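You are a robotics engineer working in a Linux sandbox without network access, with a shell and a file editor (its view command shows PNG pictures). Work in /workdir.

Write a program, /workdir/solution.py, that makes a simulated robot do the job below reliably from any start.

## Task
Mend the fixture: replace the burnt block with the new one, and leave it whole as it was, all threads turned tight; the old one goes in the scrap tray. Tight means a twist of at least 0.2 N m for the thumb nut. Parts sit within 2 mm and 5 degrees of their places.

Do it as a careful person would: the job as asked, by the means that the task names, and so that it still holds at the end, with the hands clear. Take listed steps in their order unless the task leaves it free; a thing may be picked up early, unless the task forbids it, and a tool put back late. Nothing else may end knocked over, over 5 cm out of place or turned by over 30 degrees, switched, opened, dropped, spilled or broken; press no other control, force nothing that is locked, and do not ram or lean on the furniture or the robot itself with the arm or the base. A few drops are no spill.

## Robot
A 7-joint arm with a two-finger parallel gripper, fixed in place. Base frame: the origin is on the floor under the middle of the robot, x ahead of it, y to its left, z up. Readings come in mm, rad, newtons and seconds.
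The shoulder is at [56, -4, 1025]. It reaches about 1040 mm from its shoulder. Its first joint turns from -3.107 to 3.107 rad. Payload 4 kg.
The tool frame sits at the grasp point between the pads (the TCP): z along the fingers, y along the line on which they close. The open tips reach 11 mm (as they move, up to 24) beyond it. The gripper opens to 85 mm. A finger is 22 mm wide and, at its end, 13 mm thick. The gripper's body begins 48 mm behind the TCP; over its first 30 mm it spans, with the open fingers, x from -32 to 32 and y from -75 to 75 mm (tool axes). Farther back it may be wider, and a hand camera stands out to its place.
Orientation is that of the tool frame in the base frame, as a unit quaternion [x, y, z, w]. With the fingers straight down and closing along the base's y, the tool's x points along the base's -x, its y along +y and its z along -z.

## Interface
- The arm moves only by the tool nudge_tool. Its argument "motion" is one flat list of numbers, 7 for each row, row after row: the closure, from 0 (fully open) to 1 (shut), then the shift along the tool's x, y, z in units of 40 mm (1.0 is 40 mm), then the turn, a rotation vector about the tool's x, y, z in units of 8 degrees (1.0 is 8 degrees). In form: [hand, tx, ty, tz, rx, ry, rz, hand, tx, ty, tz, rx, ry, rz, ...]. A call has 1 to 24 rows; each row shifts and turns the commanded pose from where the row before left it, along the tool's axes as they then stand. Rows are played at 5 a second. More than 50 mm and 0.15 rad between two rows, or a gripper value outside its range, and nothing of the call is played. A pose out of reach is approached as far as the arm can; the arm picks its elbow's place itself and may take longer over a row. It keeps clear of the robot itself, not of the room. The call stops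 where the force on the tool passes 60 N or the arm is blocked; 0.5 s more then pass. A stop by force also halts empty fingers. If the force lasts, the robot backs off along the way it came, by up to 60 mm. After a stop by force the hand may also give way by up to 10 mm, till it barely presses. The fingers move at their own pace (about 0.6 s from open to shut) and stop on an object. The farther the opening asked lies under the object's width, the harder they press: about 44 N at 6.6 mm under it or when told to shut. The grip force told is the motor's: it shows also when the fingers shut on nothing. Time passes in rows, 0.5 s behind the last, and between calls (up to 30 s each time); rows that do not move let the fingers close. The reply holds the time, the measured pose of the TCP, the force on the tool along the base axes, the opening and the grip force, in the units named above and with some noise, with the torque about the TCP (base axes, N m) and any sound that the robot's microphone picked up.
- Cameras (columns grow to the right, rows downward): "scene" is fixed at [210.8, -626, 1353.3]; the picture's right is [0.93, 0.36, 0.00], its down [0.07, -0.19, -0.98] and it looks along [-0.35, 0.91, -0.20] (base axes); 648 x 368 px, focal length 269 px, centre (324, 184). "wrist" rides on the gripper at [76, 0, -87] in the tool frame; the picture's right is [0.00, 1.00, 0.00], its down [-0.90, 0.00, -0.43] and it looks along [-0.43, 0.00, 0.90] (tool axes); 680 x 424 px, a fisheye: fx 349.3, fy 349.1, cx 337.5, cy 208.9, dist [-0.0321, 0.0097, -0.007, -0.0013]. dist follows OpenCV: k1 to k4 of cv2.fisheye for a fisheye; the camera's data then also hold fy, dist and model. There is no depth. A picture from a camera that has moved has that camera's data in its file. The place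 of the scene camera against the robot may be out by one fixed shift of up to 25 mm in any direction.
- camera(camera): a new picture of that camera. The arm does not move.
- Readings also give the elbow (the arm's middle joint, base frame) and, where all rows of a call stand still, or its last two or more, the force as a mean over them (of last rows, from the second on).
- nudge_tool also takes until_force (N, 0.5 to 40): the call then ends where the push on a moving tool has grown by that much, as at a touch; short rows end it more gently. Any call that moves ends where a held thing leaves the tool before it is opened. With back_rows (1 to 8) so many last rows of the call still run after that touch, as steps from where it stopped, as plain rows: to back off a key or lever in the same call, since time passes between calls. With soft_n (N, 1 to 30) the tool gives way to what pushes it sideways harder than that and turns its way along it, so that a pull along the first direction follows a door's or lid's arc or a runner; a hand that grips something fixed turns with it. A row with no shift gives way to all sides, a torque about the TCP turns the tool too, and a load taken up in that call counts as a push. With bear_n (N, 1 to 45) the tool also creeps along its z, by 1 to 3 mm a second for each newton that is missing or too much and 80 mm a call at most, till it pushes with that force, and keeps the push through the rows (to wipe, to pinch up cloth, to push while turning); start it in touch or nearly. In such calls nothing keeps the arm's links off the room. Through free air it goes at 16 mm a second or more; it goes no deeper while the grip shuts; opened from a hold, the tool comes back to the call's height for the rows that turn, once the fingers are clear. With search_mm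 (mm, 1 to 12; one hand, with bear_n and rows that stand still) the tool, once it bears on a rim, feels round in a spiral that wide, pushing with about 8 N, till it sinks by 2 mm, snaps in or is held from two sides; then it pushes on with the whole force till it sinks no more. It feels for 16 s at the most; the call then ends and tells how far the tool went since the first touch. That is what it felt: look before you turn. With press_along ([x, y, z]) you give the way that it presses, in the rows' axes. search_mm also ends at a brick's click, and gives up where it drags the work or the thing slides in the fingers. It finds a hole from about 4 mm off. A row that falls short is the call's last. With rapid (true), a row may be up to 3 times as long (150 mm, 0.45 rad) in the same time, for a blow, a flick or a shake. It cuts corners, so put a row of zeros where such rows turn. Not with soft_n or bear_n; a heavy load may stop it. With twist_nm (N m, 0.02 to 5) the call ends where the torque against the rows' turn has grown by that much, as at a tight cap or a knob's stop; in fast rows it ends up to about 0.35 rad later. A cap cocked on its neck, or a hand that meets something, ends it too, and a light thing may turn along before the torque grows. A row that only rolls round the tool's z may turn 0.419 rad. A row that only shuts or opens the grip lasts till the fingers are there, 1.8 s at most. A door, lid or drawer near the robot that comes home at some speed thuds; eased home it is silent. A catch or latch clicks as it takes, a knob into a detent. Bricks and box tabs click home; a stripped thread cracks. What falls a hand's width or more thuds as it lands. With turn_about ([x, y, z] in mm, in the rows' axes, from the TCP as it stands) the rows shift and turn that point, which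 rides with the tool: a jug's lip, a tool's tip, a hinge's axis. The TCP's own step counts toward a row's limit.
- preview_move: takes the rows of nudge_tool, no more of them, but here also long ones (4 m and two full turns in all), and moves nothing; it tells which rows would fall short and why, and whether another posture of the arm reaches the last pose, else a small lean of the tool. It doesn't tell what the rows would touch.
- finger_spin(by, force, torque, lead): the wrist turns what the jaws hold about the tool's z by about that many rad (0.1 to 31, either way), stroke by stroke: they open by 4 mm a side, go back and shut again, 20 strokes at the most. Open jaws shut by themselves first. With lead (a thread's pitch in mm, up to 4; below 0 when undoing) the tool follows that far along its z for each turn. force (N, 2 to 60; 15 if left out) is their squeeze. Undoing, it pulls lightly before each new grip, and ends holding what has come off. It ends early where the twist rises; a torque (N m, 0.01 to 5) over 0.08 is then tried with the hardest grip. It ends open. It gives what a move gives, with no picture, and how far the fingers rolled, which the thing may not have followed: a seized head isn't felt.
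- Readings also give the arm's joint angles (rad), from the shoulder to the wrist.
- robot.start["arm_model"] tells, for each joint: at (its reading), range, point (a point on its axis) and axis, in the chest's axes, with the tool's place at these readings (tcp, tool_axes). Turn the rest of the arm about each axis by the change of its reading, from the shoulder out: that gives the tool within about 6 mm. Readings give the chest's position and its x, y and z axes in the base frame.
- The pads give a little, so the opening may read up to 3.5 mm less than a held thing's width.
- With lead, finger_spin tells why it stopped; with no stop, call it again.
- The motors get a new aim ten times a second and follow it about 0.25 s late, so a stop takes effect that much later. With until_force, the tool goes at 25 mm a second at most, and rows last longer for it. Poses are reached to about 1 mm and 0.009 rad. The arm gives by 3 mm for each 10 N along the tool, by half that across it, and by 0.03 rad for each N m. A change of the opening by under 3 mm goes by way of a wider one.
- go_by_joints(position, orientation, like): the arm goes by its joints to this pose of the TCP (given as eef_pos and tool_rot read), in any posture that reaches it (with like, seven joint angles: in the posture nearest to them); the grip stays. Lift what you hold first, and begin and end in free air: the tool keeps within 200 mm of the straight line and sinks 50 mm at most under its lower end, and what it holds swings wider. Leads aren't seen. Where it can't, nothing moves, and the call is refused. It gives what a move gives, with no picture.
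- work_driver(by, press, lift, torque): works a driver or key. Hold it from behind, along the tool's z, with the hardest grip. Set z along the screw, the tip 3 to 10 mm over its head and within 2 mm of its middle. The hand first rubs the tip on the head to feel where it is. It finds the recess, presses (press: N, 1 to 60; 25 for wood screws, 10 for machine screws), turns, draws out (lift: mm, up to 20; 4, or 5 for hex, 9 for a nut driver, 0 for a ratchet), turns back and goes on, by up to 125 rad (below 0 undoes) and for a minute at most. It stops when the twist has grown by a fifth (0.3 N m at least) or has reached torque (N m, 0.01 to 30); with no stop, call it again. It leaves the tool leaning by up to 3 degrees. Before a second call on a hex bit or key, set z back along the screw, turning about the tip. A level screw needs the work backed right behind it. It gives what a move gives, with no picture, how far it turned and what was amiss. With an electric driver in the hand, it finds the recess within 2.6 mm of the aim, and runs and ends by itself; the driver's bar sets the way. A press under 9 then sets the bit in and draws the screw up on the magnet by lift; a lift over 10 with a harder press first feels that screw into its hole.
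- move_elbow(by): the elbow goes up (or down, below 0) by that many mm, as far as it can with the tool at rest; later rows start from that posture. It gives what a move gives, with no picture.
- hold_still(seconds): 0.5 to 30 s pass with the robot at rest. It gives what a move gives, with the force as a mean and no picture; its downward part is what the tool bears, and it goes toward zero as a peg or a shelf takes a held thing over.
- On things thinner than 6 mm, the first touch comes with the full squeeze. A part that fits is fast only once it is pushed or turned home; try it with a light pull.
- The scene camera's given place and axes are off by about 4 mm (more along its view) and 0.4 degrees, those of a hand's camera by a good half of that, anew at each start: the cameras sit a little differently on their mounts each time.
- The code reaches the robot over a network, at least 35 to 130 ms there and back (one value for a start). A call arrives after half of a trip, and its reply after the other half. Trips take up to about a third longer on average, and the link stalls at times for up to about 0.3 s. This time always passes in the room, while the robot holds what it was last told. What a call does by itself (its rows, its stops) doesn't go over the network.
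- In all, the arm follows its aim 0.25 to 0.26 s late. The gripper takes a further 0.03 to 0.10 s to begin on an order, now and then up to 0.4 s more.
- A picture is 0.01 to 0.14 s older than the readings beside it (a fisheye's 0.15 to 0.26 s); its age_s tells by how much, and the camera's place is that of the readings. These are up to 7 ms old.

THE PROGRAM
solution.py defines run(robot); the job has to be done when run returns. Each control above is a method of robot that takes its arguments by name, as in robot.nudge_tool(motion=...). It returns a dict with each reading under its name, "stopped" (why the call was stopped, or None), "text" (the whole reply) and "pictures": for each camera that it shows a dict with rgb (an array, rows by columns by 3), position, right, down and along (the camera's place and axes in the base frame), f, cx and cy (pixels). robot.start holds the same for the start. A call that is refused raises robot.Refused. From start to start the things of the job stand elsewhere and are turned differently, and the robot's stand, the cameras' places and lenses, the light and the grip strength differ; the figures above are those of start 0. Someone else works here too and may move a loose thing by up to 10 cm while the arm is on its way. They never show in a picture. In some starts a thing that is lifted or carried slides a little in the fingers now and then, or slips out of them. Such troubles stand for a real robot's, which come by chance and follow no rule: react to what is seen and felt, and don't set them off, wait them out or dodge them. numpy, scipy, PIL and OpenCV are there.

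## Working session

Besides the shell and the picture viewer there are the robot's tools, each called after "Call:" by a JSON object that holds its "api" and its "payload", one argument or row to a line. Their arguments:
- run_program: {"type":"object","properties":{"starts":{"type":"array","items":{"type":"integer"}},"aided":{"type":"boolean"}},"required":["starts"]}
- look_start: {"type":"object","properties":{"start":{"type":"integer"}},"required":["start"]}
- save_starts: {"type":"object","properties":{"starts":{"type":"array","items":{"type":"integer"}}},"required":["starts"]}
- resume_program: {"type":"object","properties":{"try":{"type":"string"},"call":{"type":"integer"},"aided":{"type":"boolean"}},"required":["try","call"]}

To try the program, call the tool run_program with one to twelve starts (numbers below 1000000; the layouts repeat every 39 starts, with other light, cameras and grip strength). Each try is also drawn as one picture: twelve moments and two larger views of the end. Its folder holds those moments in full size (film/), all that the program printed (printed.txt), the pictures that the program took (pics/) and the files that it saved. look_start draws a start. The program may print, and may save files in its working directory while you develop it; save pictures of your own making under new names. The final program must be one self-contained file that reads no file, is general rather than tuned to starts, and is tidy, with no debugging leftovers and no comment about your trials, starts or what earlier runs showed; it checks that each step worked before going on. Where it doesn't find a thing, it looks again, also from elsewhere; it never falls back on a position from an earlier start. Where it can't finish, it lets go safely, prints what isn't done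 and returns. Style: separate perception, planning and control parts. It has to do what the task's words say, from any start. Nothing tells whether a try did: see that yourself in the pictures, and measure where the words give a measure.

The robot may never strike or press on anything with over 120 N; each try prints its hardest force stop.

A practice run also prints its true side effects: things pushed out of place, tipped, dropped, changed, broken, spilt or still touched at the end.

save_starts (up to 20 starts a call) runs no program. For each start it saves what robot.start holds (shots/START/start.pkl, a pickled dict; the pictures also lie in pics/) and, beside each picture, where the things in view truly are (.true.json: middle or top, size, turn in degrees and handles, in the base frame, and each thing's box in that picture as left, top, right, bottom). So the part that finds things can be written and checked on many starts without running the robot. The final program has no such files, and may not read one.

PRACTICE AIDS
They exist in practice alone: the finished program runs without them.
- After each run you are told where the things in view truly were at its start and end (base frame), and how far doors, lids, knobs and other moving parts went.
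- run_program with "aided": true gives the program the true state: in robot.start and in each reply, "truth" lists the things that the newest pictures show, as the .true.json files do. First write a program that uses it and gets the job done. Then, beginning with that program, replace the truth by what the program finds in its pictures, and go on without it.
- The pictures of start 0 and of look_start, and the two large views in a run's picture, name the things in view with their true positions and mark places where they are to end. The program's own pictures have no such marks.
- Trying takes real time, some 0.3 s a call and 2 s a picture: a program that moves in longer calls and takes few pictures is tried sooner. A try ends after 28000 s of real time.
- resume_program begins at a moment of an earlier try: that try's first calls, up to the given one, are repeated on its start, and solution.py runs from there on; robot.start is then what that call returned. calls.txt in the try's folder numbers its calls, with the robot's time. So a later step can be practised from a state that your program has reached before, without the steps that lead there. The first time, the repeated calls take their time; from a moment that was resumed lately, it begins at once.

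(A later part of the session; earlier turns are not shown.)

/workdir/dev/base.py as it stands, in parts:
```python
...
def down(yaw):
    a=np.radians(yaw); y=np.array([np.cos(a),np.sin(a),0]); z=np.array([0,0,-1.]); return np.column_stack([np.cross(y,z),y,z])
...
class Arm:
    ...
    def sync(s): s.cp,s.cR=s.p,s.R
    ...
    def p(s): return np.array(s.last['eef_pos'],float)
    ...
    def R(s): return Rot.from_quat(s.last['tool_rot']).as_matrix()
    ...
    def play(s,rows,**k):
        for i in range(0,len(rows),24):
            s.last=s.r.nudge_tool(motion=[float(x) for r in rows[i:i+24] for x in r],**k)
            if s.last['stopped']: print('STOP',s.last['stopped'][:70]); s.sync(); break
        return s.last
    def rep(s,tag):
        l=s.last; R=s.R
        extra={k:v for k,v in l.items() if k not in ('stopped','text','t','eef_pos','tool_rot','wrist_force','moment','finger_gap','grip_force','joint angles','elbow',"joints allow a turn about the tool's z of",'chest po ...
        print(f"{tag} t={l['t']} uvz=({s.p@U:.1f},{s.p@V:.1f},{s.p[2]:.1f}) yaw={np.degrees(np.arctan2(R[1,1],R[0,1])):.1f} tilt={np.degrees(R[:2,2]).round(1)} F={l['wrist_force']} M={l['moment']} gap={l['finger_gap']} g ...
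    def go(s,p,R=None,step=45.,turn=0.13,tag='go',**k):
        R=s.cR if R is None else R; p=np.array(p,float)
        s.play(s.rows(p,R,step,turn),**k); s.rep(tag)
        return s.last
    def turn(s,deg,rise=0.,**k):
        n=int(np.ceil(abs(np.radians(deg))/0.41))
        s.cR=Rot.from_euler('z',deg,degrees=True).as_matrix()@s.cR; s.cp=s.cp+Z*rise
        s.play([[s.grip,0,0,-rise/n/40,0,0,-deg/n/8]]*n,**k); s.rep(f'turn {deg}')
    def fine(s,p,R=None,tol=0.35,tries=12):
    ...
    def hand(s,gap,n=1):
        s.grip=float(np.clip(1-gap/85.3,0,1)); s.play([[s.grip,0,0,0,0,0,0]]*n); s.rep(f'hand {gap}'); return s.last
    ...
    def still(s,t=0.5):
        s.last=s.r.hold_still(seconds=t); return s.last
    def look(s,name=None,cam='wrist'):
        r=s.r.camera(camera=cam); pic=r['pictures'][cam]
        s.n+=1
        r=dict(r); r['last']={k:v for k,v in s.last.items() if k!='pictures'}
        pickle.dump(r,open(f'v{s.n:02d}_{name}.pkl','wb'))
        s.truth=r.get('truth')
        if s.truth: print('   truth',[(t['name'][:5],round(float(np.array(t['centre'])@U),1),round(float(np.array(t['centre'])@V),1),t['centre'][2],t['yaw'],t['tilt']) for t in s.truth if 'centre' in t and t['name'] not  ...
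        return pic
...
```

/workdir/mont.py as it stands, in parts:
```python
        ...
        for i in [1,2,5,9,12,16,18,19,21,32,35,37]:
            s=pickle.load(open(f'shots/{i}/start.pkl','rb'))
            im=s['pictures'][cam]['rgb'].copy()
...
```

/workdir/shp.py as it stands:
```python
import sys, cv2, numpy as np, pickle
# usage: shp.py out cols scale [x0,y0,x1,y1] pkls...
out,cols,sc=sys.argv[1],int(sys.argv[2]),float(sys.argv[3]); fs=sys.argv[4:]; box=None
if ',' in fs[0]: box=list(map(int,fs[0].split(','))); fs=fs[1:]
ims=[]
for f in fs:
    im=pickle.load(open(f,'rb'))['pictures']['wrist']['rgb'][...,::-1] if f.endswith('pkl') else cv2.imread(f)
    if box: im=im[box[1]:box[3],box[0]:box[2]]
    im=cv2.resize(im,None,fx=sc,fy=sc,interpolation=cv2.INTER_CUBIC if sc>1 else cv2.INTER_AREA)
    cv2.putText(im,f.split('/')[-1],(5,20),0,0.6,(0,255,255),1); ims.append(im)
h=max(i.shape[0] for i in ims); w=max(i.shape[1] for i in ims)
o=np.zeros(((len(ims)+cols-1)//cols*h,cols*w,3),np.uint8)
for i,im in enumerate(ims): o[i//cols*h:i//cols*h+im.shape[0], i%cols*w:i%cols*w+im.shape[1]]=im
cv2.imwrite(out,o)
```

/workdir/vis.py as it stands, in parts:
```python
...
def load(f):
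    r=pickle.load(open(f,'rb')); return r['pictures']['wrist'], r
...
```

View /workdir/pics/a.png

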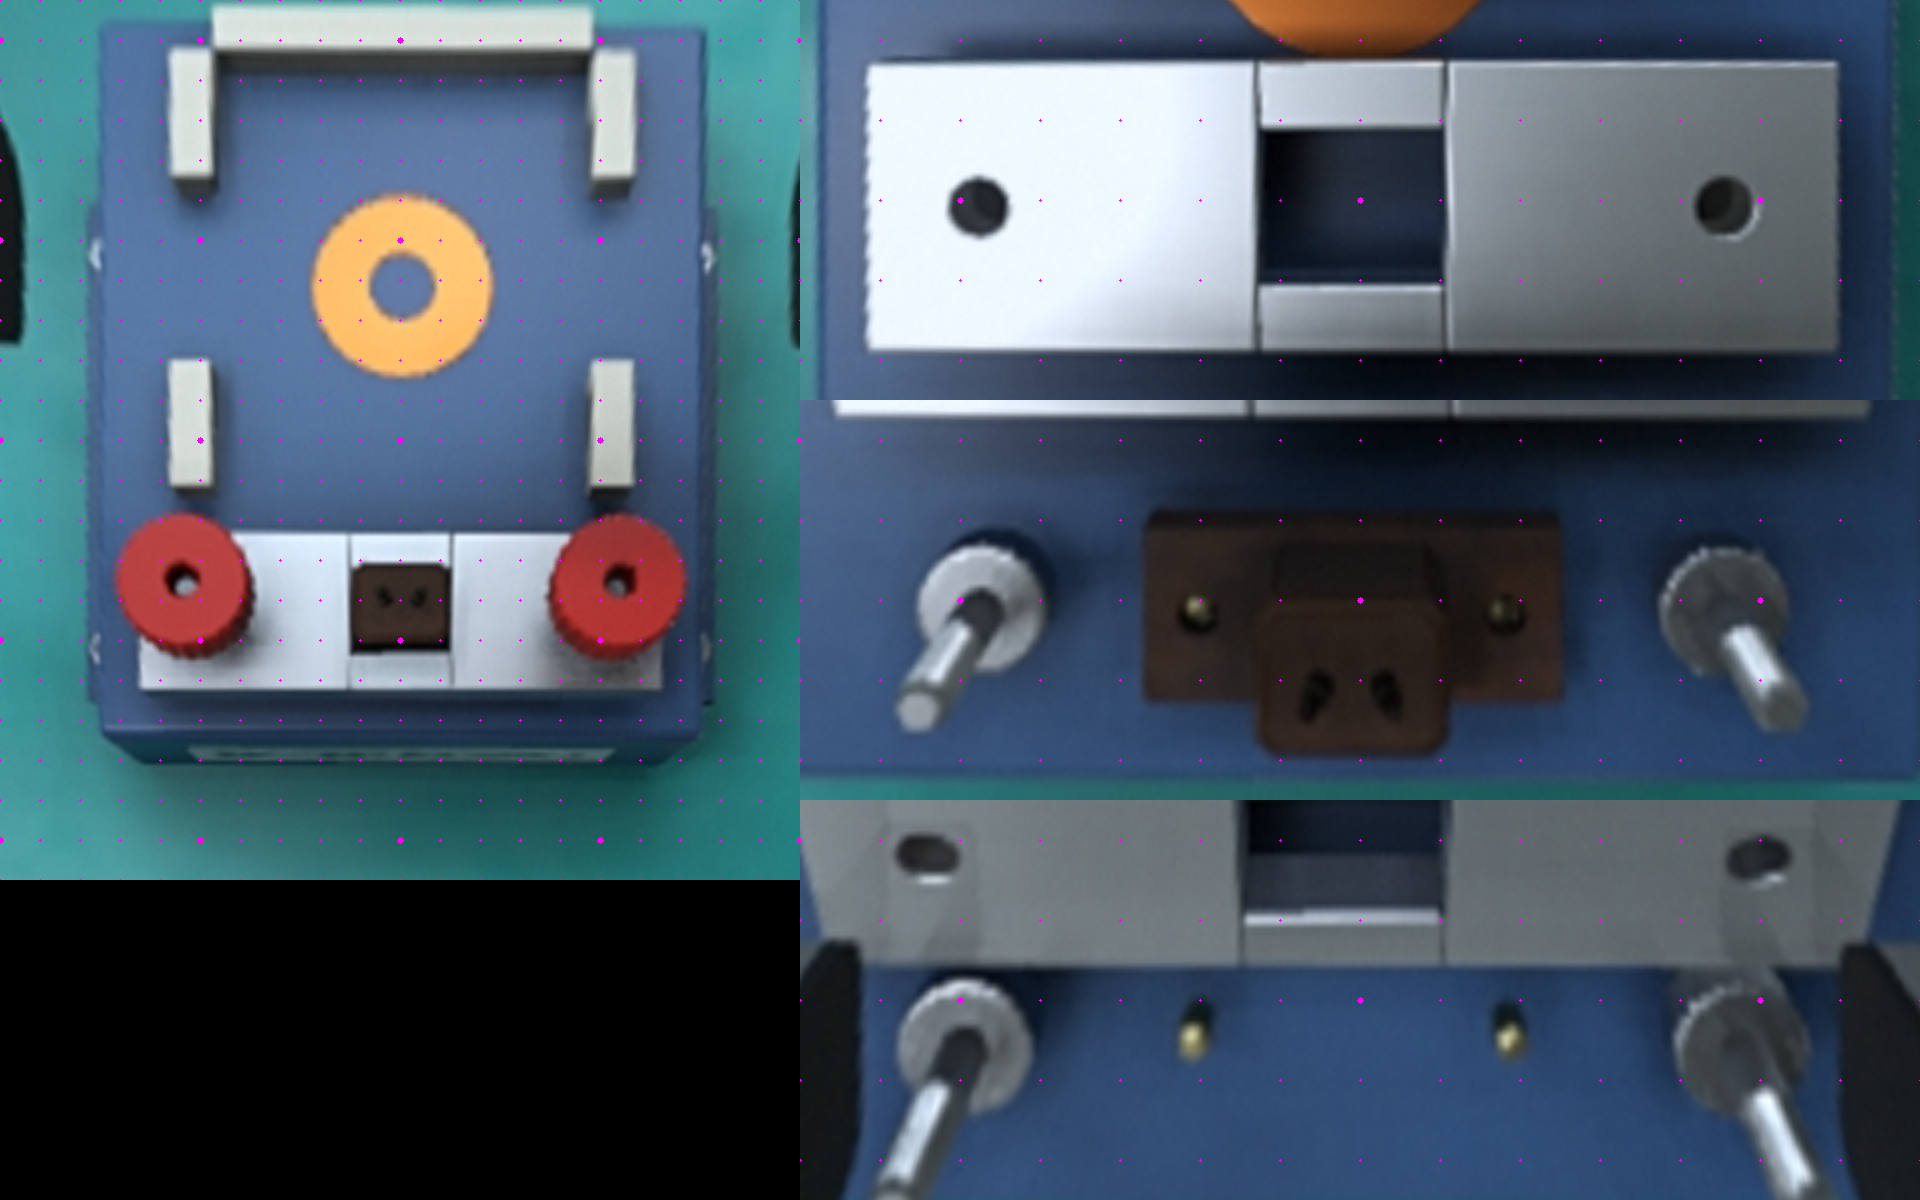

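```bash
cd /workdir; cat > dev/p5.py <<'E'
def run(robot):
    a=Arm(robot,grip=1-20/85.3)
    c=-130*U+523*V; n=c+U*46
    a.go(n+Z*860,down(135)); a.turn(-45); R=down(90)
    a.still(); a.look('inhand')
    for off in (0,1,2,3):
        a.go(n+Z*848,R); a.fine(n+Z*845+V*off,R,tol=0.4)
        a.go(n+Z*826+V*off,R,step=1.5,until_force=4); a.look('touch')
    a.go(n+Z*848,R); a.fine(n+Z*845,R,tol=0.4); a.go(n+Z*826,R,step=1.5,until_force=4)
    for i in range(12):
        if i==0:
            a.turn(-264,0,bear_n=5,twist_nm=0.35); a.sync()
        else:
            a.hand(20); a.turn(-264,-0.73,twist_nm=0.35); 
        st=a.last['stopped']; a.still(); a.rep('  still')
        if i<3 or st: a.look('on')
        if st: break
        a.hand(36); a.sync(); a.turn(264); a.cp=a.p; a.go(n+Z*a.p[2],R)
    for i in range(6):
        a.turn(-2); a.still(); a.rep('  still')
    a.look('end')
    a.hand(36); a.look('end')
E
cat dev/base.py dev/p5.py > solution.py
```

```text
(no output)
```

Call:
{"api": "resume_program", "payload": {
  "try": "005_start35",
  "call": 55,
  "aided": true
}}

```text
start 35: the program ran to its end; ended at 414 s after 113 calls; force stops 0; side effects: none; picture: runs/008_start35/film.png
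truly, at the start (base frame, mm): new block middle [439.0, 417.0, 763.0], turned -139.0 degrees; clamp plate middle [278.0, 462.0, 795.0], turned -45.0 degrees; thumb nut middle [245.0, 494.0, 807.0], turned -45.0 degrees; thumb nut middle [310.0, 429.0, 807.0], turned -45.0 degrees; burnt block middle [278.0, 462.0, 798.0], turned -45.0 degrees; scrap tray top [559.0, 300.0, 754.0], turned -16.0 degrees; leaflet middle [70.0, 788.0, 883.0], turned -32.0 degrees
truly, at the end (base frame, mm): new block middle [439.0, 417.0, 763.0], turned -139.0 degrees; clamp plate middle [278.0, 462.0, 795.0], turned -45.0 degrees; thumb nut middle [245.0, 494.0, 807.0], turned -39.0 degrees; thumb nut middle [310.0, 429.0, 807.0], turned -123.0 degrees; burnt block middle [278.0, 462.0, 798.0], turned -45.0 degrees; scrap tray top [559.0, 300.0, 754.0], turned -16.0 degrees; scrap tray middle [559.0, 300.0, 765.0], turned -16.0 degrees; leaflet middle [70.0, 788.0, 883.0], turned -32.0 degrees
 522.6, 807.0, -39.0, 0), ('thumb', -84.1, 522.6, 807.0, -112.0, 0), ('burnt', -130.1, 523.3, 798.0, -45.0, 0)]
turn -2 t=403.2 uvz=(-83.4,521.8,823.9) yaw=20.2 tilt=[3.  2.3] F=[1.9, 1.6, 0.5] M=[-0.25, 0.46, 0.22] gap=26.5 gf=40.8 q7=0.653 
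  still t=404.2 uvz=(-83.4,521.8,823.9) yaw=19.9 tilt=[3.  2.2] F=[1.2, -0.7, 1.7] M=[-0.23, 0.2, 0.17] gap=26.5 gf=41.0 q7=0.651 {'mean force': [1.39, 0.93, 0.19]}
turn -2 t=405.0 uvz=(-83.4,521.8,823.9) yaw=18.1 tilt=[2.9 2.3] F=[0.5, 0.8, 0.7] M=[-0.08, 0.24, 0.31] gap=26.5 gf=41.0 q7=0.625 
  still t=406.0 uvz=(-83.4,521.8,823.9) yaw=17.8 tilt=[2.8 2.3] F=[1.7, 0.3, -0.2] M=[-0.01, 0.36, 0.06] gap=26.5 gf=40.9 q7=0.621 {'mean force': [1.28, 0.67, 0.43]}
turn -2 t=406.8 uvz=(-83.4,521.6,823.9) yaw=16.1 tilt=[2.9 2.4] F=[1.7, 0.9, -0.7] M=[-0.15, 0.3, 0.22] gap=26.5 gf=41.6 q7=0.597 
  still t=407.8 uvz=(-83.4,521.6,823.9) yaw=15.7 tilt=[2.9 2.5] F=[1.6, 1.0, 0.4] M=[-0.21, 0.3, 0.17] gap=26.5 gf=41.1 q7=0.593 {'mean force': [1.11, 0.46, 0.23]}
turn -2 t=408.6 uvz=(-83.4,521.7,823.9) yaw=14.0 tilt=[3.  2.3] F=[0.6, 0.6, 0.7] M=[-0.19, 0.21, 0.38] gap=26.5 gf=40.7 q7=0.567 
  still t=409.6 uvz=(-83.4,521.7,823.9) yaw=13.7 tilt=[2.9 2.4] F=[0.7, 2.6, -0.5] M=[-0.14, 0.35, 0.1] gap=26.5 gf=41.3 q7=0.562 {'mean force': [1.09, 0.29, 0.1]}
turn -2 t=410.4 uvz=(-83.4,521.6,823.8) yaw=12.1 tilt=[2.9 2.3] F=[1.3, 0.1, 0.1] M=[-0.08, 0.25, 0.36] gap=26.5 gf=40.7 q7=0.541 
  still t=411.4 uvz=(-83.4,521.6,823.8) yaw=11.6 tilt=[2.9 2.3] F=[0.9, 0.9, -0.2] M=[-0.12, 0.1, 0.23] gap=26.5 gf=40.8 q7=0.538 {'mean force': [1.33, 0.38, 0.17]}
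turn -2 t=412.1 uvz=(-83.4,521.6,823.8) yaw=10.2 tilt=[3.  2.3] F=[2.3, 0.6, 0.5] M=[-0.07, 0.51, 0.16] gap=26.5 gf=41.0 q7=0.513 
  still t=413.2 uvz=(-83.4,521.6,823.8) yaw=9.9 tilt=[2.9 2.4] F=[0.7, 0.3, 1.2] M=[-0.17, 0.18, 0.25] gap=26.5 gf=41.0 q7=0.511 {'mean force': [0.87, 0.43, 0.23]}
   truth [('new b', 15.6, 605.3, 763.0, -139.0, 0), ('clamp', -130.1, 523.3, 795.0, -45.0, 0), ('thumb', -176.1, 522.6, 807.0, -39.0, 0), ('thumb', -84.1, 522.6, 807.0, -123.0, 0), ('burnt', -130.1, 523.3, 798.0, -45.0, 0)]
hand 36 t=414.2 uvz=(-83.7,521.3,823.7) yaw=9.3 tilt=[3.4 2.4] F=[-0.3, 0.9, -0.2] M=[0.01, -0.01, 0.03] gap=36.1 gf=0.1 q7=0.494 {'mean force': [0.42, -0.27, 0.03]}
   truth [('new b', 15.6, 605.3, 763.0, -139.0, 0), ('clamp', -130.1, 523.3, 795.0, -45.0, 0), ('thumb', -176.1, 522.6, 807.0, -39.0, 0), ('thumb', -84.1, 522.6, 807.0, -123.0, 0), ('burnt', -130.1, 523.3, 798.0, -45.0, 0)]
```

```bash
cd /workdir; d=$(ls -d runs/* | tail -1); echo $d; cat $d/printed.txt | sed -E "s/\('new b'[^)]*\), //; s/\('clamp'[^)]*\), //; s/\('burnt'[^)]*\)//; s/\('thumb', -176[^)]*\), //" | cut -c1-200 | grep -vE "^(hand 36|hand 20|turn 264)"
```

```text
runs/008_start35
go t=250.7 uvz=(-83.9,523.1,859.7) yaw=135.2 tilt=[-0.   0.1] F=[-0.9, 0.0, -0.6] M=[-0.02, -0.02, -0.03] gap=26.6 gf=47.4 q7=2.293 
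turn -45 t=251.7 uvz=(-84.1,523.3,860.0) yaw=90.1 tilt=[0.1 0.2] F=[-0.3, 0.5, -0.1] M=[-0.01, -0.03, 0.0] gap=26.6 gf=47.6 q7=1.873 
   truth [('thumb', -84.1, 524.0, 841.0, -90.0, 1), ]
go t=253.6 uvz=(-83.9,522.6,848.3) yaw=90.5 tilt=[0.1 0.1] F=[-0.6, -0.1, 0.0] M=[0.02, 0.0, -0.03] gap=26.6 gf=47.2 q7=1.868 
fine[0] e=0.14 t=254.5 uvz=(-83.9,523.0,845.0) yaw=90.3 tilt=[0. 0.] F=[-0.2, 0.2, -1.0] M=[0.0, 0.03, 0.01] gap=26.6 gf=47.7 q7=1.866 
STOP stopped in row 10: the force on the tool changed by as much as was ask
go t=257.1 uvz=(-84.1,522.9,832.3) yaw=90.3 tilt=[-0.1 -0. ] F=[1.5, 0.5, -0.4] M=[0.01, 0.06, 0.03] gap=26.6 gf=47.4 q7=1.859 
   truth [('thumb', -84.1, 522.6, 813.0, -90.0, 0), ]
go t=258.1 uvz=(-84.1,523.0,848.3) yaw=89.8 tilt=[-0.2  0. ] F=[0.1, 0.7, 0.2] M=[-0.02, -0.03, 0.0] gap=26.6 gf=47.7 q7=1.859 
fine[7] e=0.38 t=265.7 uvz=(-84.3,524.2,844.8) yaw=89.9 tilt=[-0.1  0. ] F=[-0.5, 0.2, -0.5] M=[0.0, 0.03, 0.03] gap=26.6 gf=47.7 q7=1.857 
STOP stopped in row 7: the force on the tool changed by as much as was aske
go t=267.7 uvz=(-84.7,524.0,838.0) yaw=89.9 tilt=[-0.1  0. ] F=[-0.9, 0.9, 1.1] M=[-0.01, 0.0, 0.01] gap=26.6 gf=48.2 q7=1.852 
   truth [('thumb', -84.1, 524.0, 819.0, -90.0, 0), ]
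go t=268.5 uvz=(-83.9,523.1,848.0) yaw=89.9 tilt=[-0.1  0.1] F=[1.0, 0.2, -0.3] M=[0.0, 0.04, 0.02] gap=26.6 gf=47.8 q7=1.857 
fine[1] e=0.40 t=270.4 uvz=(-84.4,525.2,845.2) yaw=89.9 tilt=[-0.1  0. ] F=[-0.3, -0.1, -0.1] M=[0.01, 0.04, 0.02] gap=26.6 gf=47.6 q7=1.857 
STOP stopped in row 6: the force on the tool changed by as much as was aske
go t=272.2 uvz=(-84.4,525.5,838.6) yaw=89.9 tilt=[-0.1  0. ] F=[0.2, -0.6, 0.0] M=[-0.05, 0.04, -0.02] gap=26.6 gf=47.6 q7=1.852 
   truth [('thumb', -84.1, 525.4, 820.0, -90.0, 0), ]
go t=273.0 uvz=(-84.2,521.6,848.2) yaw=89.9 tilt=[ 0.3 -0. ] F=[0.6, -1.2, 0.2] M=[0.04, 0.0, 0.02] gap=26.6 gf=47.9 q7=1.847 
fine[7] e=0.24 t=280.6 uvz=(-83.9,525.8,845.0) yaw=89.9 tilt=[-0.2 -0.1] F=[-0.3, -0.3, 0.0] M=[-0.04, -0.01, 0.0] gap=26.6 gf=48.0 q7=1.855 
STOP stopped in row 6: the force on the tool changed by as much as was aske
go t=282.4 uvz=(-83.7,525.8,838.6) yaw=89.9 tilt=[-0.2 -0.1] F=[0.4, 0.4, 0.4] M=[0.03, 0.0, -0.01] gap=26.6 gf=47.8 q7=1.852 
   truth [('thumb', -83.4, 526.1, 820.0, -90.0, 0), ]
go t=283.2 uvz=(-85.1,522.8,847.7) yaw=90.3 tilt=[0.3 0.1] F=[0.2, 0.0, -0.2] M=[-0.03, -0.01, 0.01] gap=26.6 gf=47.8 q7=1.85 
fine[6] e=0.31 t=289.8 uvz=(-84.3,523.1,845.1) yaw=89.9 tilt=[-0.2 -0.1] F=[-0.3, 0.2, -0.4] M=[-0.01, -0.02, -0.03] gap=26.6 gf=47.7 q7=1.85 
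STOP stopped in row 12: the force on the tool changed by as much as was ask
go t=292.7 uvz=(-83.9,523.0,832.3) yaw=89.9 tilt=[-0.2 -0.1] F=[-0.3, 0.6, 0.7] M=[0.03, 0.03, -0.02] gap=26.6 gf=48.5 q7=1.841 
turn -264 t=300.1 uvz=(-83.7,522.8,831.3) yaw=-173.9 tilt=[0.1 0.2] F=[0.4, -0.6, 4.0] M=[-0.03, -0.17, 0.0] gap=26.6 gf=47.3 q7=-1.96 
  still t=301.1 uvz=(-83.7,522.8,831.3) yaw=-174.1 tilt=[0.1 0.3] F=[1.6, 0.7, 2.6] M=[-0.03, -0.01, 0.06] gap=26.6 gf=47.6 q7=-1.962 {'mean force': [0.92, 0.14, 3.63]}
   truth [('thumb', -84.1, 522.6, 812.0, 6.0, 0)]
go t=307.8 uvz=(-84.4,522.8,829.1) yaw=90.0 tilt=[-0.2  0.2] F=[0.7, -0.4, 0.1] M=[-0.02, 0.02, -0.01] gap=36.5 gf=0.1 q7=1.358 
turn -264 t=312.9 uvz=(-83.7,522.6,828.3) yaw=-174.3 tilt=[-0.   0.2] F=[3.5, -3.2, 2.3] M=[-0.04, 0.01, 0.0] gap=27.0 gf=37.0 q7=-1.702 
  still t=313.9 uvz=(-83.7,522.6,828.3) yaw=-174.5 tilt=[-0.   0.2] F=[3.6, -2.8, 1.5] M=[-0.07, 0.02, 0.02] gap=27.0 gf=37.2 q7=-1.705 {'mean force': [3.34, -2.56, 1.86]}
   truth [('thumb', -84.1, 522.6, 812.0, 103.0, 0)]
go t=320.7 uvz=(-84.6,522.5,827.5) yaw=91.0 tilt=[-0.6  0.2] F=[0.4, -0.1, -0.2] M=[0.03, -0.01, -0.03] gap=36.4 gf=0.1 q7=1.426 
turn -264 t=325.8 uvz=(-83.4,522.5,826.8) yaw=-173.2 tilt=[-0.2  0.5] F=[1.2, -3.4, 0.1] M=[0.12, -0.18, -0.01] gap=26.0 gf=35.0 q7=-1.754 
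  still t=326.8 uvz=(-83.4,522.5,826.8) yaw=-173.2 tilt=[-0.2  0.5] F=[2.3, -2.8, 1.0] M=[0.03, -0.14, -0.01] gap=26.0 gf=35.9 q7=-1.756 {'mean force': [1.42, -2.85, 1.16]}
   truth [('thumb', -84.1, 522.6, 811.0, -159.0, 0)]
go t=332.6 uvz=(-83.9,522.6,826.1) yaw=90.5 tilt=[-0.8 -0.3] F=[-0.4, 0.3, -0.6] M=[0.04, -0.02, 0.04] gap=36.0 gf=0.1 q7=1.372 
turn -264 t=337.6 uvz=(-83.6,523.0,825.6) yaw=-173.8 tilt=[-0.6 -0.4] F=[0.4, -0.4, -0.2] M=[0.09, -0.03, 0.02] gap=26.2 gf=36.8 q7=-1.705 
  still t=338.7 uvz=(-83.6,523.0,825.6) yaw=-173.8 tilt=[-0.8 -0.4] F=[1.1, 0.1, 0.2] M=[0.05, 0.07, -0.01] gap=26.2 gf=36.2 q7=-1.705 {'mean force': [0.74, -0.42, 0.09]}
go t=344.5 uvz=(-83.7,522.8,825.5) yaw=90.2 tilt=[-0.6 -1.4] F=[0.4, -0.6, 0.2] M=[0.04, 0.0, -0.02] gap=35.9 gf=0.1 q7=1.417 
turn -264 t=349.9 uvz=(-84.0,523.1,824.9) yaw=-174.3 tilt=[-0.4 -1.2] F=[-1.4, 2.8, 0.3] M=[0.11, 0.16, 0.02] gap=26.4 gf=36.2 q7=-1.808 
  still t=351.0 uvz=(-84.0,523.1,824.9) yaw=-174.2 tilt=[-0.4 -1.2] F=[-0.4, 1.5, 0.6] M=[0.1, 0.11, -0.01] gap=26.4 gf=36.7 q7=-1.806 {'mean force': [-0.74, 2.48, 0.99]}
go t=356.8 uvz=(-84.2,523.2,824.1) yaw=90.1 tilt=[ 0.8 -1.9] F=[-0.8, 0.0, -0.1] M=[0.04, -0.01, -0.02] gap=35.9 gf=0.1 q7=1.396 
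turn -264 t=362.5 uvz=(-84.7,523.5,823.3) yaw=-173.8 tilt=[ 0.3 -1.8] F=[0.8, 2.2, 0.2] M=[0.11, 0.28, -0.03] gap=26.7 gf=45.4 q7=-1.728 
  still t=363.6 uvz=(-84.7,523.5,823.3) yaw=-173.8 tilt=[ 0.3 -1.8] F=[0.2, 1.6, -0.2] M=[0.06, 0.26, 0.04] gap=26.7 gf=45.3 q7=-1.73 {'mean force': [0.35, 2.48, 0.11]}
go t=369.3 uvz=(-84.6,523.5,823.1) yaw=90.1 tilt=[ 2.2 -1.4] F=[0.1, -0.5, -0.2] M=[0.01, -0.02, 0.02] gap=36.4 gf=0.1 q7=1.304 
turn -264 t=377.5 uvz=(-84.7,523.1,823.4) yaw=-174.1 tilt=[ 1.5 -1.2] F=[-2.6, -4.2, 5.5] M=[-0.09, 0.62, 0.07] gap=27.0 gf=46.9 q7=-1.747 
  still t=378.6 uvz=(-84.7,523.1,823.4) yaw=-174.3 tilt=[ 1.7 -1.2] F=[-2.2, -2.7, 3.9] M=[-0.08, 0.56, 0.04] gap=27.0 gf=46.3 q7=-1.749 {'mean force': [-2.07, -2.74, 3.99]}
go t=385.1 uvz=(-85.0,522.7,822.6) yaw=90.6 tilt=[3.7 0. ] F=[0.7, -0.5, 1.9] M=[0.05, 0.01, -0.03] gap=36.2 gf=0.5 q7=1.258 
turn -264 t=391.4 uvz=(-85.1,522.8,823.5) yaw=-173.6 tilt=[3.2 0.1] F=[-0.8, -2.8, 5.3] M=[-0.02, 0.33, 0.1] gap=26.4 gf=37.1 q7=-1.742 
  still t=392.4 uvz=(-85.1,522.8,823.5) yaw=-173.7 tilt=[3.1 0. ] F=[-1.0, -3.1, 6.4] M=[0.03, 0.38, 0.03] gap=26.4 gf=36.9 q7=-1.744 {'mean force': [-1.42, -2.57, 6.08]}
go t=398.6 uvz=(-84.1,523.0,823.0) yaw=90.6 tilt=[3.9 3. ] F=[1.7, 0.0, 3.5] M=[-0.07, -0.01, 0.04] gap=35.9 gf=0.7 q7=1.302 
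STOP stopped in row 4: the torque grew by the amount asked; the commanded p
turn -264 t=401.3 uvz=(-83.4,521.8,823.9) yaw=21.2 tilt=[2.8 2.5] F=[0.8, 0.6, 0.3] M=[-0.04, 0.28, -0.07] gap=26.5 gf=40.9 q7=0.67 
  still t=402.4 uvz=(-83.4,521.8,823.9) yaw=21.2 tilt=[2.8 2.4] F=[1.0, 0.7, 0.1] M=[-0.07, 0.3, 0.01] gap=26.5 gf=40.9 q7=0.67 {'mean force': [1.43, 0.76, 0.57]}
   truth [('thumb', -84.1, 522.6, 807.0, -112.0, 0), ]
turn -2 t=403.2 uvz=(-83.4,521.8,823.9) yaw=20.2 tilt=[3.  2.3] F=[1.9, 1.6, 0.5] M=[-0.25, 0.46, 0.22] gap=26.5 gf=40.8 q7=0.653 
  still t=404.2 uvz=(-83.4,521.8,823.9) yaw=19.9 tilt=[3.  2.2] F=[1.2, -0.7, 1.7] M=[-0.23, 0.2, 0.17] gap=26.5 gf=41.0 q7=0.651 {'mean force': [1.39, 0.93, 0.19]}
turn -2 t=405.0 uvz=(-83.4,521.8,823.9) yaw=18.1 tilt=[2.9 2.3] F=[0.5, 0.8, 0.7] M=[-0.08, 0.24, 0.31] gap=26.5 gf=41.0 q7=0.625 
  still t=406.0 uvz=(-83.4,521.8,823.9) yaw=17.8 tilt=[2.8 2.3] F=[1.7, 0.3, -0.2] M=[-0.01, 0.36, 0.06] gap=26.5 gf=40.9 q7=0.621 {'mean force': [1.28, 0.67, 0.43]}
turn -2 t=406.8 uvz=(-83.4,521.6,823.9) yaw=16.1 tilt=[2.9 2.4] F=[1.7, 0.9, -0.7] M=[-0.15, 0.3, 0.22] gap=26.5 gf=41.6 q7=0.597 
  still t=407.8 uvz=(-83.4,521.6,823.9) yaw=15.7 tilt=[2.9 2.5] F=[1.6, 1.0, 0.4] M=[-0.21, 0.3, 0.17] gap=26.5 gf=41.1 q7=0.593 {'mean force': [1.11, 0.46, 0.23]}
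turn -2 t=408.6 uvz=(-83.4,521.7,823.9) yaw=14.0 tilt=[3.  2.3] F=[0.6, 0.6, 0.7] M=[-0.19, 0.21, 0.38] gap=26.5 gf=40.7 q7=0.567 
  still t=409.6 uvz=(-83.4,521.7,823.9) yaw=13.7 tilt=[2.9 2.4] F=[0.7, 2.6, -0.5] M=[-0.14, 0.35, 0.1] gap=26.5 gf=41.3 q7=0.562 {'mean force': [1.09, 0.29, 0.1]}
turn -2 t=410.4 uvz=(-83.4,521.6,823.8) yaw=12.1 tilt=[2.9 2.3] F=[1.3, 0.1, 0.1] M=[-0.08, 0.25, 0.36] gap=26.5 gf=40.7 q7=0.541 
  still t=411.4 uvz=(-83.4,521.6,823.8) yaw=11.6 tilt=[2.9 2.3] F=[0.9, 0.9, -0.2] M=[-0.12, 0.1, 0.23] gap=26.5 gf=40.8 q7=0.538 {'mean force': [1.33, 0.38, 0.17]}
turn -2 t=412.1 uvz=(-83.4,521.6,823.8) yaw=10.2 tilt=[3.  2.3] F=[2.3, 0.6, 0.5] M=[-0.07, 0.51, 0.16] gap=26.5 gf=41.0 q7=0.513 
  still t=413.2 uvz=(-83.4,521.6,823.8) yaw=9.9 tilt=[2.9 2.4] F=[0.7, 0.3, 1.2] M=[-0.17, 0.18, 0.25] gap=26.5 gf=41.0 q7=0.511 {'mean force': [0.87, 0.43, 0.23]}
   truth [('thumb', -84.1, 522.6, 807.0, -123.0, 0), ]
   truth [('thumb', -84.1, 522.6, 807.0, -123.0, 0), ]
```

```bash
cd /workdir; d=runs/008_start35; python3 - <<'E'
import pickle,glob
for f in sorted(glob.glob('runs/008_start35/*.pkl')):
    r=pickle.load(open(f,'rb')); print(f[-14:],r['last']['t'],[(t['name'][:5],t['centre'],t['yaw'],t['tilt']) for t in r['truth'] if t['name'] in('thumb nut','clamp plate')])
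E
python3 shp.py pics/a.png 3 2.2 200,140,480,340 $d/v01* $d/v02* $d/v03* $d/v06* $d/v09* $d/v11* ; python3 - <<'E'
import cv2,pickle,numpy as np
a=cv2.imread('pics/a.png')
def crop(f,b,s):
    im=pickle.load(open(f,'rb'))['pictures']['wrist']['rgb'][...,::-1][b[1]:b[3],b[0]:b[2]]; return cv2.resize(im,None,fx=s,fy=s,interpolation=cv2.INTER_CUBIC)
l=[crop('runs/003_start35/v06_block.pkl',(290,160,390,280),4),crop('runs/005_start35/v03_nutlow.pkl',(490,0,590,120),4),crop('runs/003_start35/v06_block.pkl',(580,20,680,140),4),crop('runs/007_start35/v16_bare.pkl',(240,0,340,120),4)]
b=np.hstack(l); b=np.pad(b,((0,0),(0,a.shape[1]-b.shape[1]),(0,0)))
cv2.imwrite('pics/a.png',np.vstack([a,b]))
E
```

```text
v01_inhand.pkl 252.8 [('clamp', [278.0, 462.0, 795.0], -45.0, 0), ('thumb', [245.0, 494.0, 807.0], -45.0, 0), ('thumb', [311.0, 430.0, 841.0], -90.0, 1)]
/v02_touch.pkl 257.1 [('clamp', [278.0, 462.0, 795.0], -45.0, 0), ('thumb', [245.0, 494.0, 807.0], -45.0, 0), ('thumb', [310.0, 429.0, 813.0], -90.0, 0)]
/v03_touch.pkl 267.7 [('clamp', [278.0, 462.0, 795.0], -45.0, 0), ('thumb', [245.0, 494.0, 807.0], -45.0, 0), ('thumb', [311.0, 430.0, 819.0], -90.0, 0)]
/v04_touch.pkl 272.2 [('clamp', [278.0, 462.0, 795.0], -45.0, 0), ('thumb', [245.0, 494.0, 807.0], -45.0, 0), ('thumb', [312.0, 431.0, 820.0], -90.0, 0)]
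/v05_touch.pkl 282.4 [('clamp', [278.0, 462.0, 795.0], -45.0, 0), ('thumb', [245.0, 494.0, 807.0], -45.0, 0), ('thumb', [313.0, 431.0, 820.0], -90.0, 0)]
t35/v06_on.pkl 301.1 [('clamp', [278.0, 462.0, 795.0], -45.0, 0), ('thumb', [310.0, 429.0, 812.0], 6.0, 0)]
t35/v07_on.pkl 313.9 [('clamp', [278.0, 462.0, 795.0], -45.0, 0), ('thumb', [245.0, 494.0, 807.0], -45.0, 0), ('thumb', [310.0, 429.0, 812.0], 103.0, 0)]
t35/v08_on.pkl 326.8 [('clamp', [278.0, 462.0, 795.0], -45.0, 0), ('thumb', [245.0, 494.0, 807.0], -45.0, 0), ('thumb', [310.0, 429.0, 811.0], -159.0, 0)]
t35/v09_on.pkl 402.4 [('clamp', [278.0, 462.0, 795.0], -45.0, 0), ('thumb', [245.0, 494.0, 807.0], -39.0, 0), ('thumb', [310.0, 429.0, 807.0], -112.0, 0)]
35/v10_end.pkl 413.2 [('clamp', [278.0, 462.0, 795.0], -45.0, 0), ('thumb', [245.0, 494.0, 807.0], -39.0, 0), ('thumb', [310.0, 429.0, 807.0], -123.0, 0)]
35/v11_end.pkl 414.2 [('clamp', [278.0, 462.0, 795.0], -45.0, 0), ('thumb', [245.0, 494.0, 807.0], -39.0, 0), ('thumb', [310.0, 429.0, 807.0], -123.0, 0)]
```

View /workdir/pics/a.png

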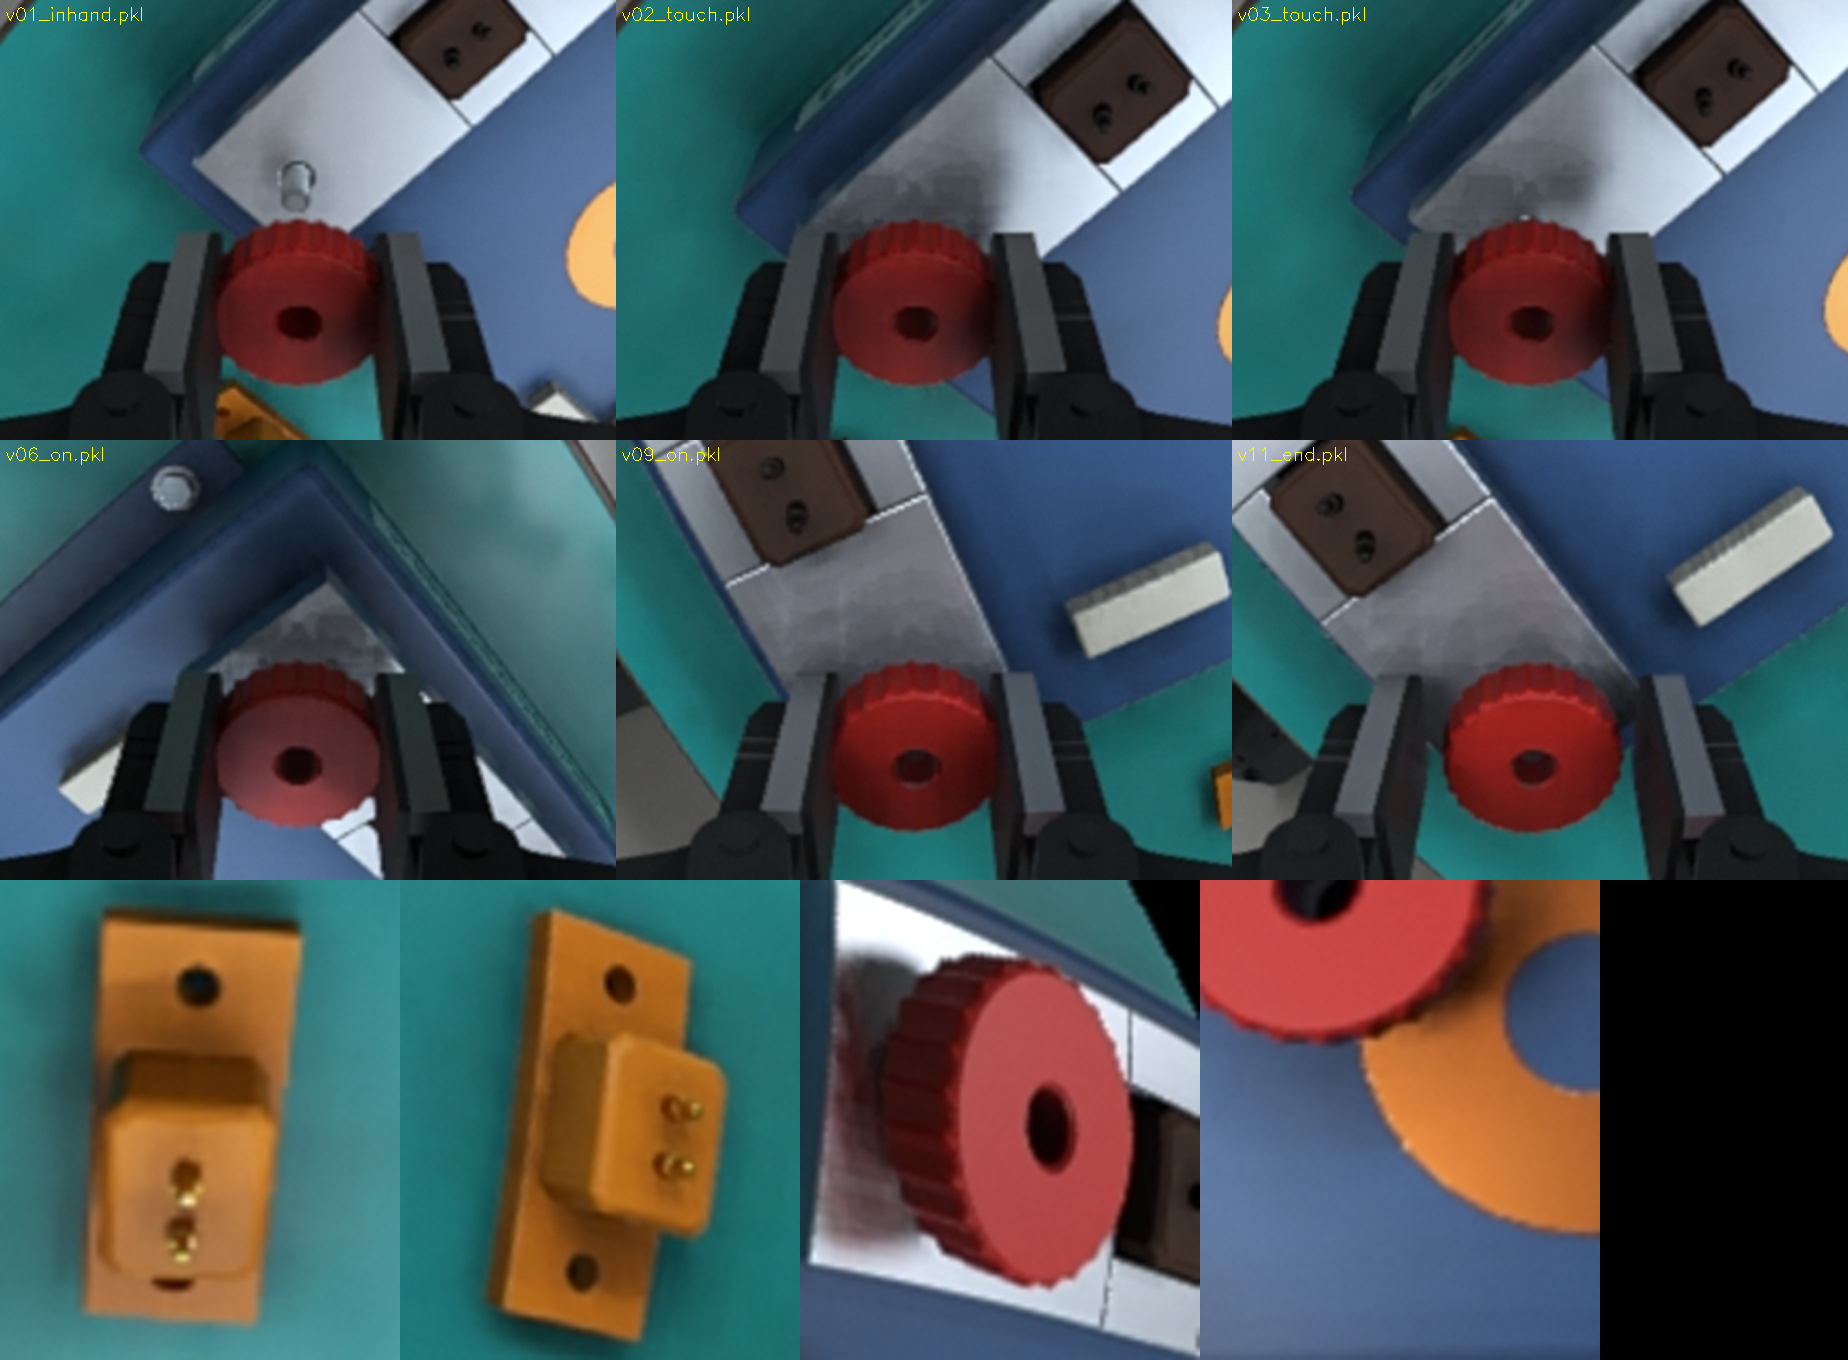

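```bash
cd /workdir; python3 - <<'E'
import pickle,numpy as np
for i in range(39):
    s=pickle.load(open(f'shots/{i}/start.pkl','rb')); p=s['eef_pos']
    print(i,round(180-np.degrees(np.arctan2(p[1],p[0]-60))),np.degrees(s['joint angles']).round().astype(int).tolist(),end=' | ' if i%3<2 else '\n')
s=open('dev/base.py').read()
s=s.replace("s.cR=Rot.from_euler('z',deg,degrees=True).as_matrix()@s.cR;","s.cR=s.cR@Rot.from_euler('z',-deg,degrees=True).as_matrix();")
open('dev/base.py','w').write(s)
E
cat > dev/p5.py <<'E'
def run(robot):
    a=Arm(robot,grip=1-20/85.3)
    c=-130*U+523*V; n=c+U*46
    a.go(n+Z*860,down(135)); a.turn(-45); R=down(90)
    a.go(n+Z*848,R); a.fine(n+Z*843+V*2,R,tol=0.4); a.go(n+Z*826+V*2,R,step=1.5,until_force=4)
    a.play([[a.grip,0,0,0,0,0,0]]*2,bear_n=8,search_mm=4); a.sync(); a.rep('search'); a.look('searched')
    if a.p[2]>835: return
    z=a.p[2]
    for i in range(12):
        a.hand(15); a.turn(-264,-0.73 if i else -2,twist_nm=0.15); 
        st=a.last['stopped']
        if st: break
        z-=0.73
        a.hand(35); a.turn(264); a.sync(); a.go(n+Z*max(z,825.5),R)
    a.look('on')
    a.hand(35); a.sync(); a.turn(90-np.degrees(np.arctan2(a.R[1,1],a.R[0,1]))); a.sync(); a.fine(n+Z*825.5,R); a.look('on');a.hand(15)
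    for i in range(16):
        a.turn(-4)
        m=[a.last['moment'][2]]
        for j in range(4): m.append(a.still()['moment'][2])
        print('Mz',m,round(np.mean(m),2))
        if i%4==3: a.look('on')
        if np.mean(m)>0.7: break
    a.look('end')
    a.hand(36); a.look('end')
E
cat dev/base.py dev/p5.py > solution.py
```

```text
0 173 [-41, 33, -86, 79, 33, 97, 140] | 1 74 [92, 18, -20, 75, 6, 89, 69] | 2 99 [80, 7, -2, 90, 0, 83, 99]
3 151 [6, 15, -31, 80, 8, 87, 144] | 4 156 [-3, 20, -40, 78, 13, 86, 144] | 5 128 [48, 16, -5, 86, 1, 78, 126]
6 132 [46, 14, -1, 89, 0, 78, 132] | 7 120 [58, 17, -3, 86, 1, 77, 119] | 8 132 [49, 14, 2, 79, 0, 87, 133]
9 132 [44, 15, -5, 83, 1, 82, 131] | 10 93 [86, 8, -1, 90, 0, 82, 93] | 11 107 [72, 6, 0, 91, 0, 83, 107]
12 123 [57, 4, 0, 89, 0, 87, 123] | 13 133 [47, 13, 0, 86, 0, 81, 133] | 14 161 [-15, 25, -50, 90, 20, 74, 142]
15 150 [16, 28, -25, 74, 11, 81, 140] | 16 109 [70, 19, -1, 89, 0, 72, 109] | 17 117 [61, 17, -3, 83, 1, 81, 116]
18 77 [93, 23, -16, 80, 6, 78, 72] | 19 126 [50, 15, -5, 93, 1, 72, 125] | 20 159 [-1, 29, -39, 66, 18, 91, 145]
21 96 [82, 20, -2, 84, 1, 75, 96] | 22 158 [-20, 24, -60, 91, 21, 78, 137] | 23 109 [70, 18, -2, 84, 1, 78, 109]
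24 130 [48, 14, -2, 81, 1, 85, 129] | 25 151 [-1, 18, -42, 81, 12, 85, 140] | 26 140 [35, 31, -8, 69, 4, 81, 137]
27 64 [67, 34, -83, 90, 34, 86, 30] | 28 153 [-1, 18, -37, 91, 11, 75, 142] | 29 170 [-33, 23, -65, 83, 21, 87, 149]
30 70 [78, 15, -43, 81, 10, 88, 60] | 31 131 [46, 15, -4, 82, 1, 84, 130] | 32 75 [81, 13, -30, 89, 6, 80, 68]
33 163 [-7, 30, -43, 67, 19, 90, 148] | 34 145 [26, 14, -12, 79, 3, 88, 142] | 35 104 [76, 17, 1, 83, 0, 80, 104]
36 147 [23, 27, -18, 72, 8, 83, 141] | 37 131 [49, 12, 0, 92, 0, 76, 131] | 38 146 [23, 27, -17, 73, 8, 81, 140]
```

Call:
{"api": "resume_program", "payload": {
  "try": "005_start35",
  "call": 55,
  "aided": true
}}

```text
start 35: the program ran to its end; ended at 452 s after 156 calls; force stops 0; side effects: none; picture: runs/009_start35/film.png
truly, at the start (base frame, mm): new block middle [439.0, 417.0, 763.0], turned -139.0 degrees; clamp plate middle [278.0, 462.0, 795.0], turned -45.0 degrees; thumb nut middle [245.0, 494.0, 807.0], turned -45.0 degrees; thumb nut middle [310.0, 429.0, 807.0], turned -45.0 degrees; burnt block middle [278.0, 462.0, 798.0], turned -45.0 degrees; scrap tray top [559.0, 300.0, 754.0], turned -16.0 degrees; leaflet middle [70.0, 788.0, 883.0], turned -32.0 degrees
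truly, at the end (base frame, mm): new block middle [439.0, 417.0, 763.0], turned -139.0 degrees; clamp plate middle [278.0, 462.0, 795.0], turned -45.0 degrees; thumb nut middle [245.0, 494.0, 807.0], turned -45.0 degrees; thumb nut middle [310.0, 429.0, 807.0], turned -144.0 degrees; burnt block middle [278.0, 462.0, 798.0], turned -45.0 degrees; scrap tray top [559.0, 300.0, 754.0], turned -16.0 degrees; scrap tray middle [559.0, 300.0, 765.0], turned -16.0 degrees; leaflet middle [70.0, 788.0, 883.0], turned -32.0 degrees
5.0, 0), ('burnt', -130.1, 523.3, 798.0, -45.0, 0)]
turn -4 t=410.5 uvz=(-84.5,522.9,824.6) yaw=54.8 tilt=[ 0.1 -0. ] F=[1.3, 0.4, 0.8] M=[0.09, -0.01, 0.58] gap=26.4 gf=47.7 q7=0.757 
Mz [0.58, 0.05, -0.02, 0.35, 0.09] 0.21
turn -4 t=415.4 uvz=(-84.4,522.8,824.6) yaw=50.8 tilt=[ 0.1 -0. ] F=[0.3, 0.1, 0.5] M=[0.06, -0.11, 0.57] gap=26.4 gf=47.9 q7=0.696 
Mz [0.57, 0.41, 0.04, 0.18, 0.06] 0.25
turn -4 t=421.1 uvz=(-84.5,522.9,824.6) yaw=46.6 tilt=[-0.  -0.1] F=[-0.4, 0.5, 0.4] M=[0.12, -0.17, 0.49] gap=26.4 gf=47.6 q7=0.621 
Mz [0.49, 0.04, -0.03, 0.27, 0.03] 0.16
turn -4 t=426.0 uvz=(-84.4,522.8,824.6) yaw=42.9 tilt=[ 0.1 -0. ] F=[0.3, -0.2, 0.7] M=[0.12, -0.12, 0.45] gap=26.6 gf=47.7 q7=0.567 
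Mz [0.45, 0.03, 0.06, 0.31, 0.4] 0.25
   truth [('new b', 15.6, 605.3, 763.0, -139.0, 0), ('clamp', -130.1, 523.3, 795.0, -45.0, 0), ('thumb', -176.1, 522.6, 807.0, -45.0, 0), ('thumb', -84.1, 522.6, 807.0, -144.0, 0), ('burnt', -130.1, 523.3, 798.0, -45.0, 0)]
turn -4 t=431.1 uvz=(-85.0,523.3,824.7) yaw=38.8 tilt=[ 0.1 -0. ] F=[0.5, -0.2, 0.0] M=[0.09, -0.12, 0.4] gap=26.6 gf=48.0 q7=0.504 
Mz [0.4, 0.32, 0.26, 0.27, 0.14] 0.28
turn -4 t=436.0 uvz=(-84.3,523.1,824.9) yaw=34.6 tilt=[0.1 0.1] F=[-0.3, 0.5, -0.3] M=[0.03, -0.02, 0.36] gap=26.6 gf=47.4 q7=0.442 
Mz [0.36, -0.02, -0.17, 0.2, 0.08] 0.09
turn -4 t=440.9 uvz=(-84.7,523.3,825.1) yaw=30.5 tilt=[-0.1  0.1] F=[0.4, 1.8, 0.4] M=[-0.04, 0.02, 0.28] gap=26.6 gf=47.7 q7=0.382 
Mz [0.28, -0.03, 0.05, 0.13, 0.08] 0.1
turn -4 t=445.9 uvz=(-84.2,523.2,825.2) yaw=26.5 tilt=[-0.2 -0. ] F=[-1.2, -0.1, -0.2] M=[0.02, -0.02, 0.22] gap=25.9 gf=48.1 q7=0.323 
Mz [0.22, 0.15, -0.04, -0.3, -0.2] -0.03
   truth [('new b', 15.6, 605.3, 763.0, -139.0, 0), ('clamp', -130.1, 523.3, 795.0, -45.0, 0), ('thumb', -176.1, 522.6, 807.0, -45.0, 0), ('thumb', -84.1, 522.6, 807.0, -144.0, 0), ('burnt', -130.1, 523.3, 798.0, -45.0, 0)]
   truth [('new b', 15.6, 605.3, 763.0, -139.0, 0), ('clamp', -130.1, 523.3, 795.0, -45.0, 0), ('thumb', -176.1, 522.6, 807.0, -45.0, 0), ('thumb', -84.1, 522.6, 807.0, -144.0, 0), ('burnt', -130.1, 523.3, 798.0, -45.0, 0)]
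hand 36 t=451.9 uvz=(-84.4,523.0,825.3) yaw=25.7 tilt=[0.4 0. ] F=[0.3, -0.4, -0.4] M=[0.0, -0.01, 0.02] gap=36.0 gf=0.0 q7=0.304 {'mean force': [-0.01, -0.06, -0.22]}
   truth [('new b', 15.6, 605.3, 763.0, -139.0, 0), ('clamp', -130.1, 523.3, 795.0, -45.0, 0), ('thumb', -176.1, 522.6, 807.0, -45.0, 0), ('thumb', -84.1, 522.6, 807.0, -144.0, 0), ('burnt', -130.1, 523.3, 798.0, -45.0, 0)]
```

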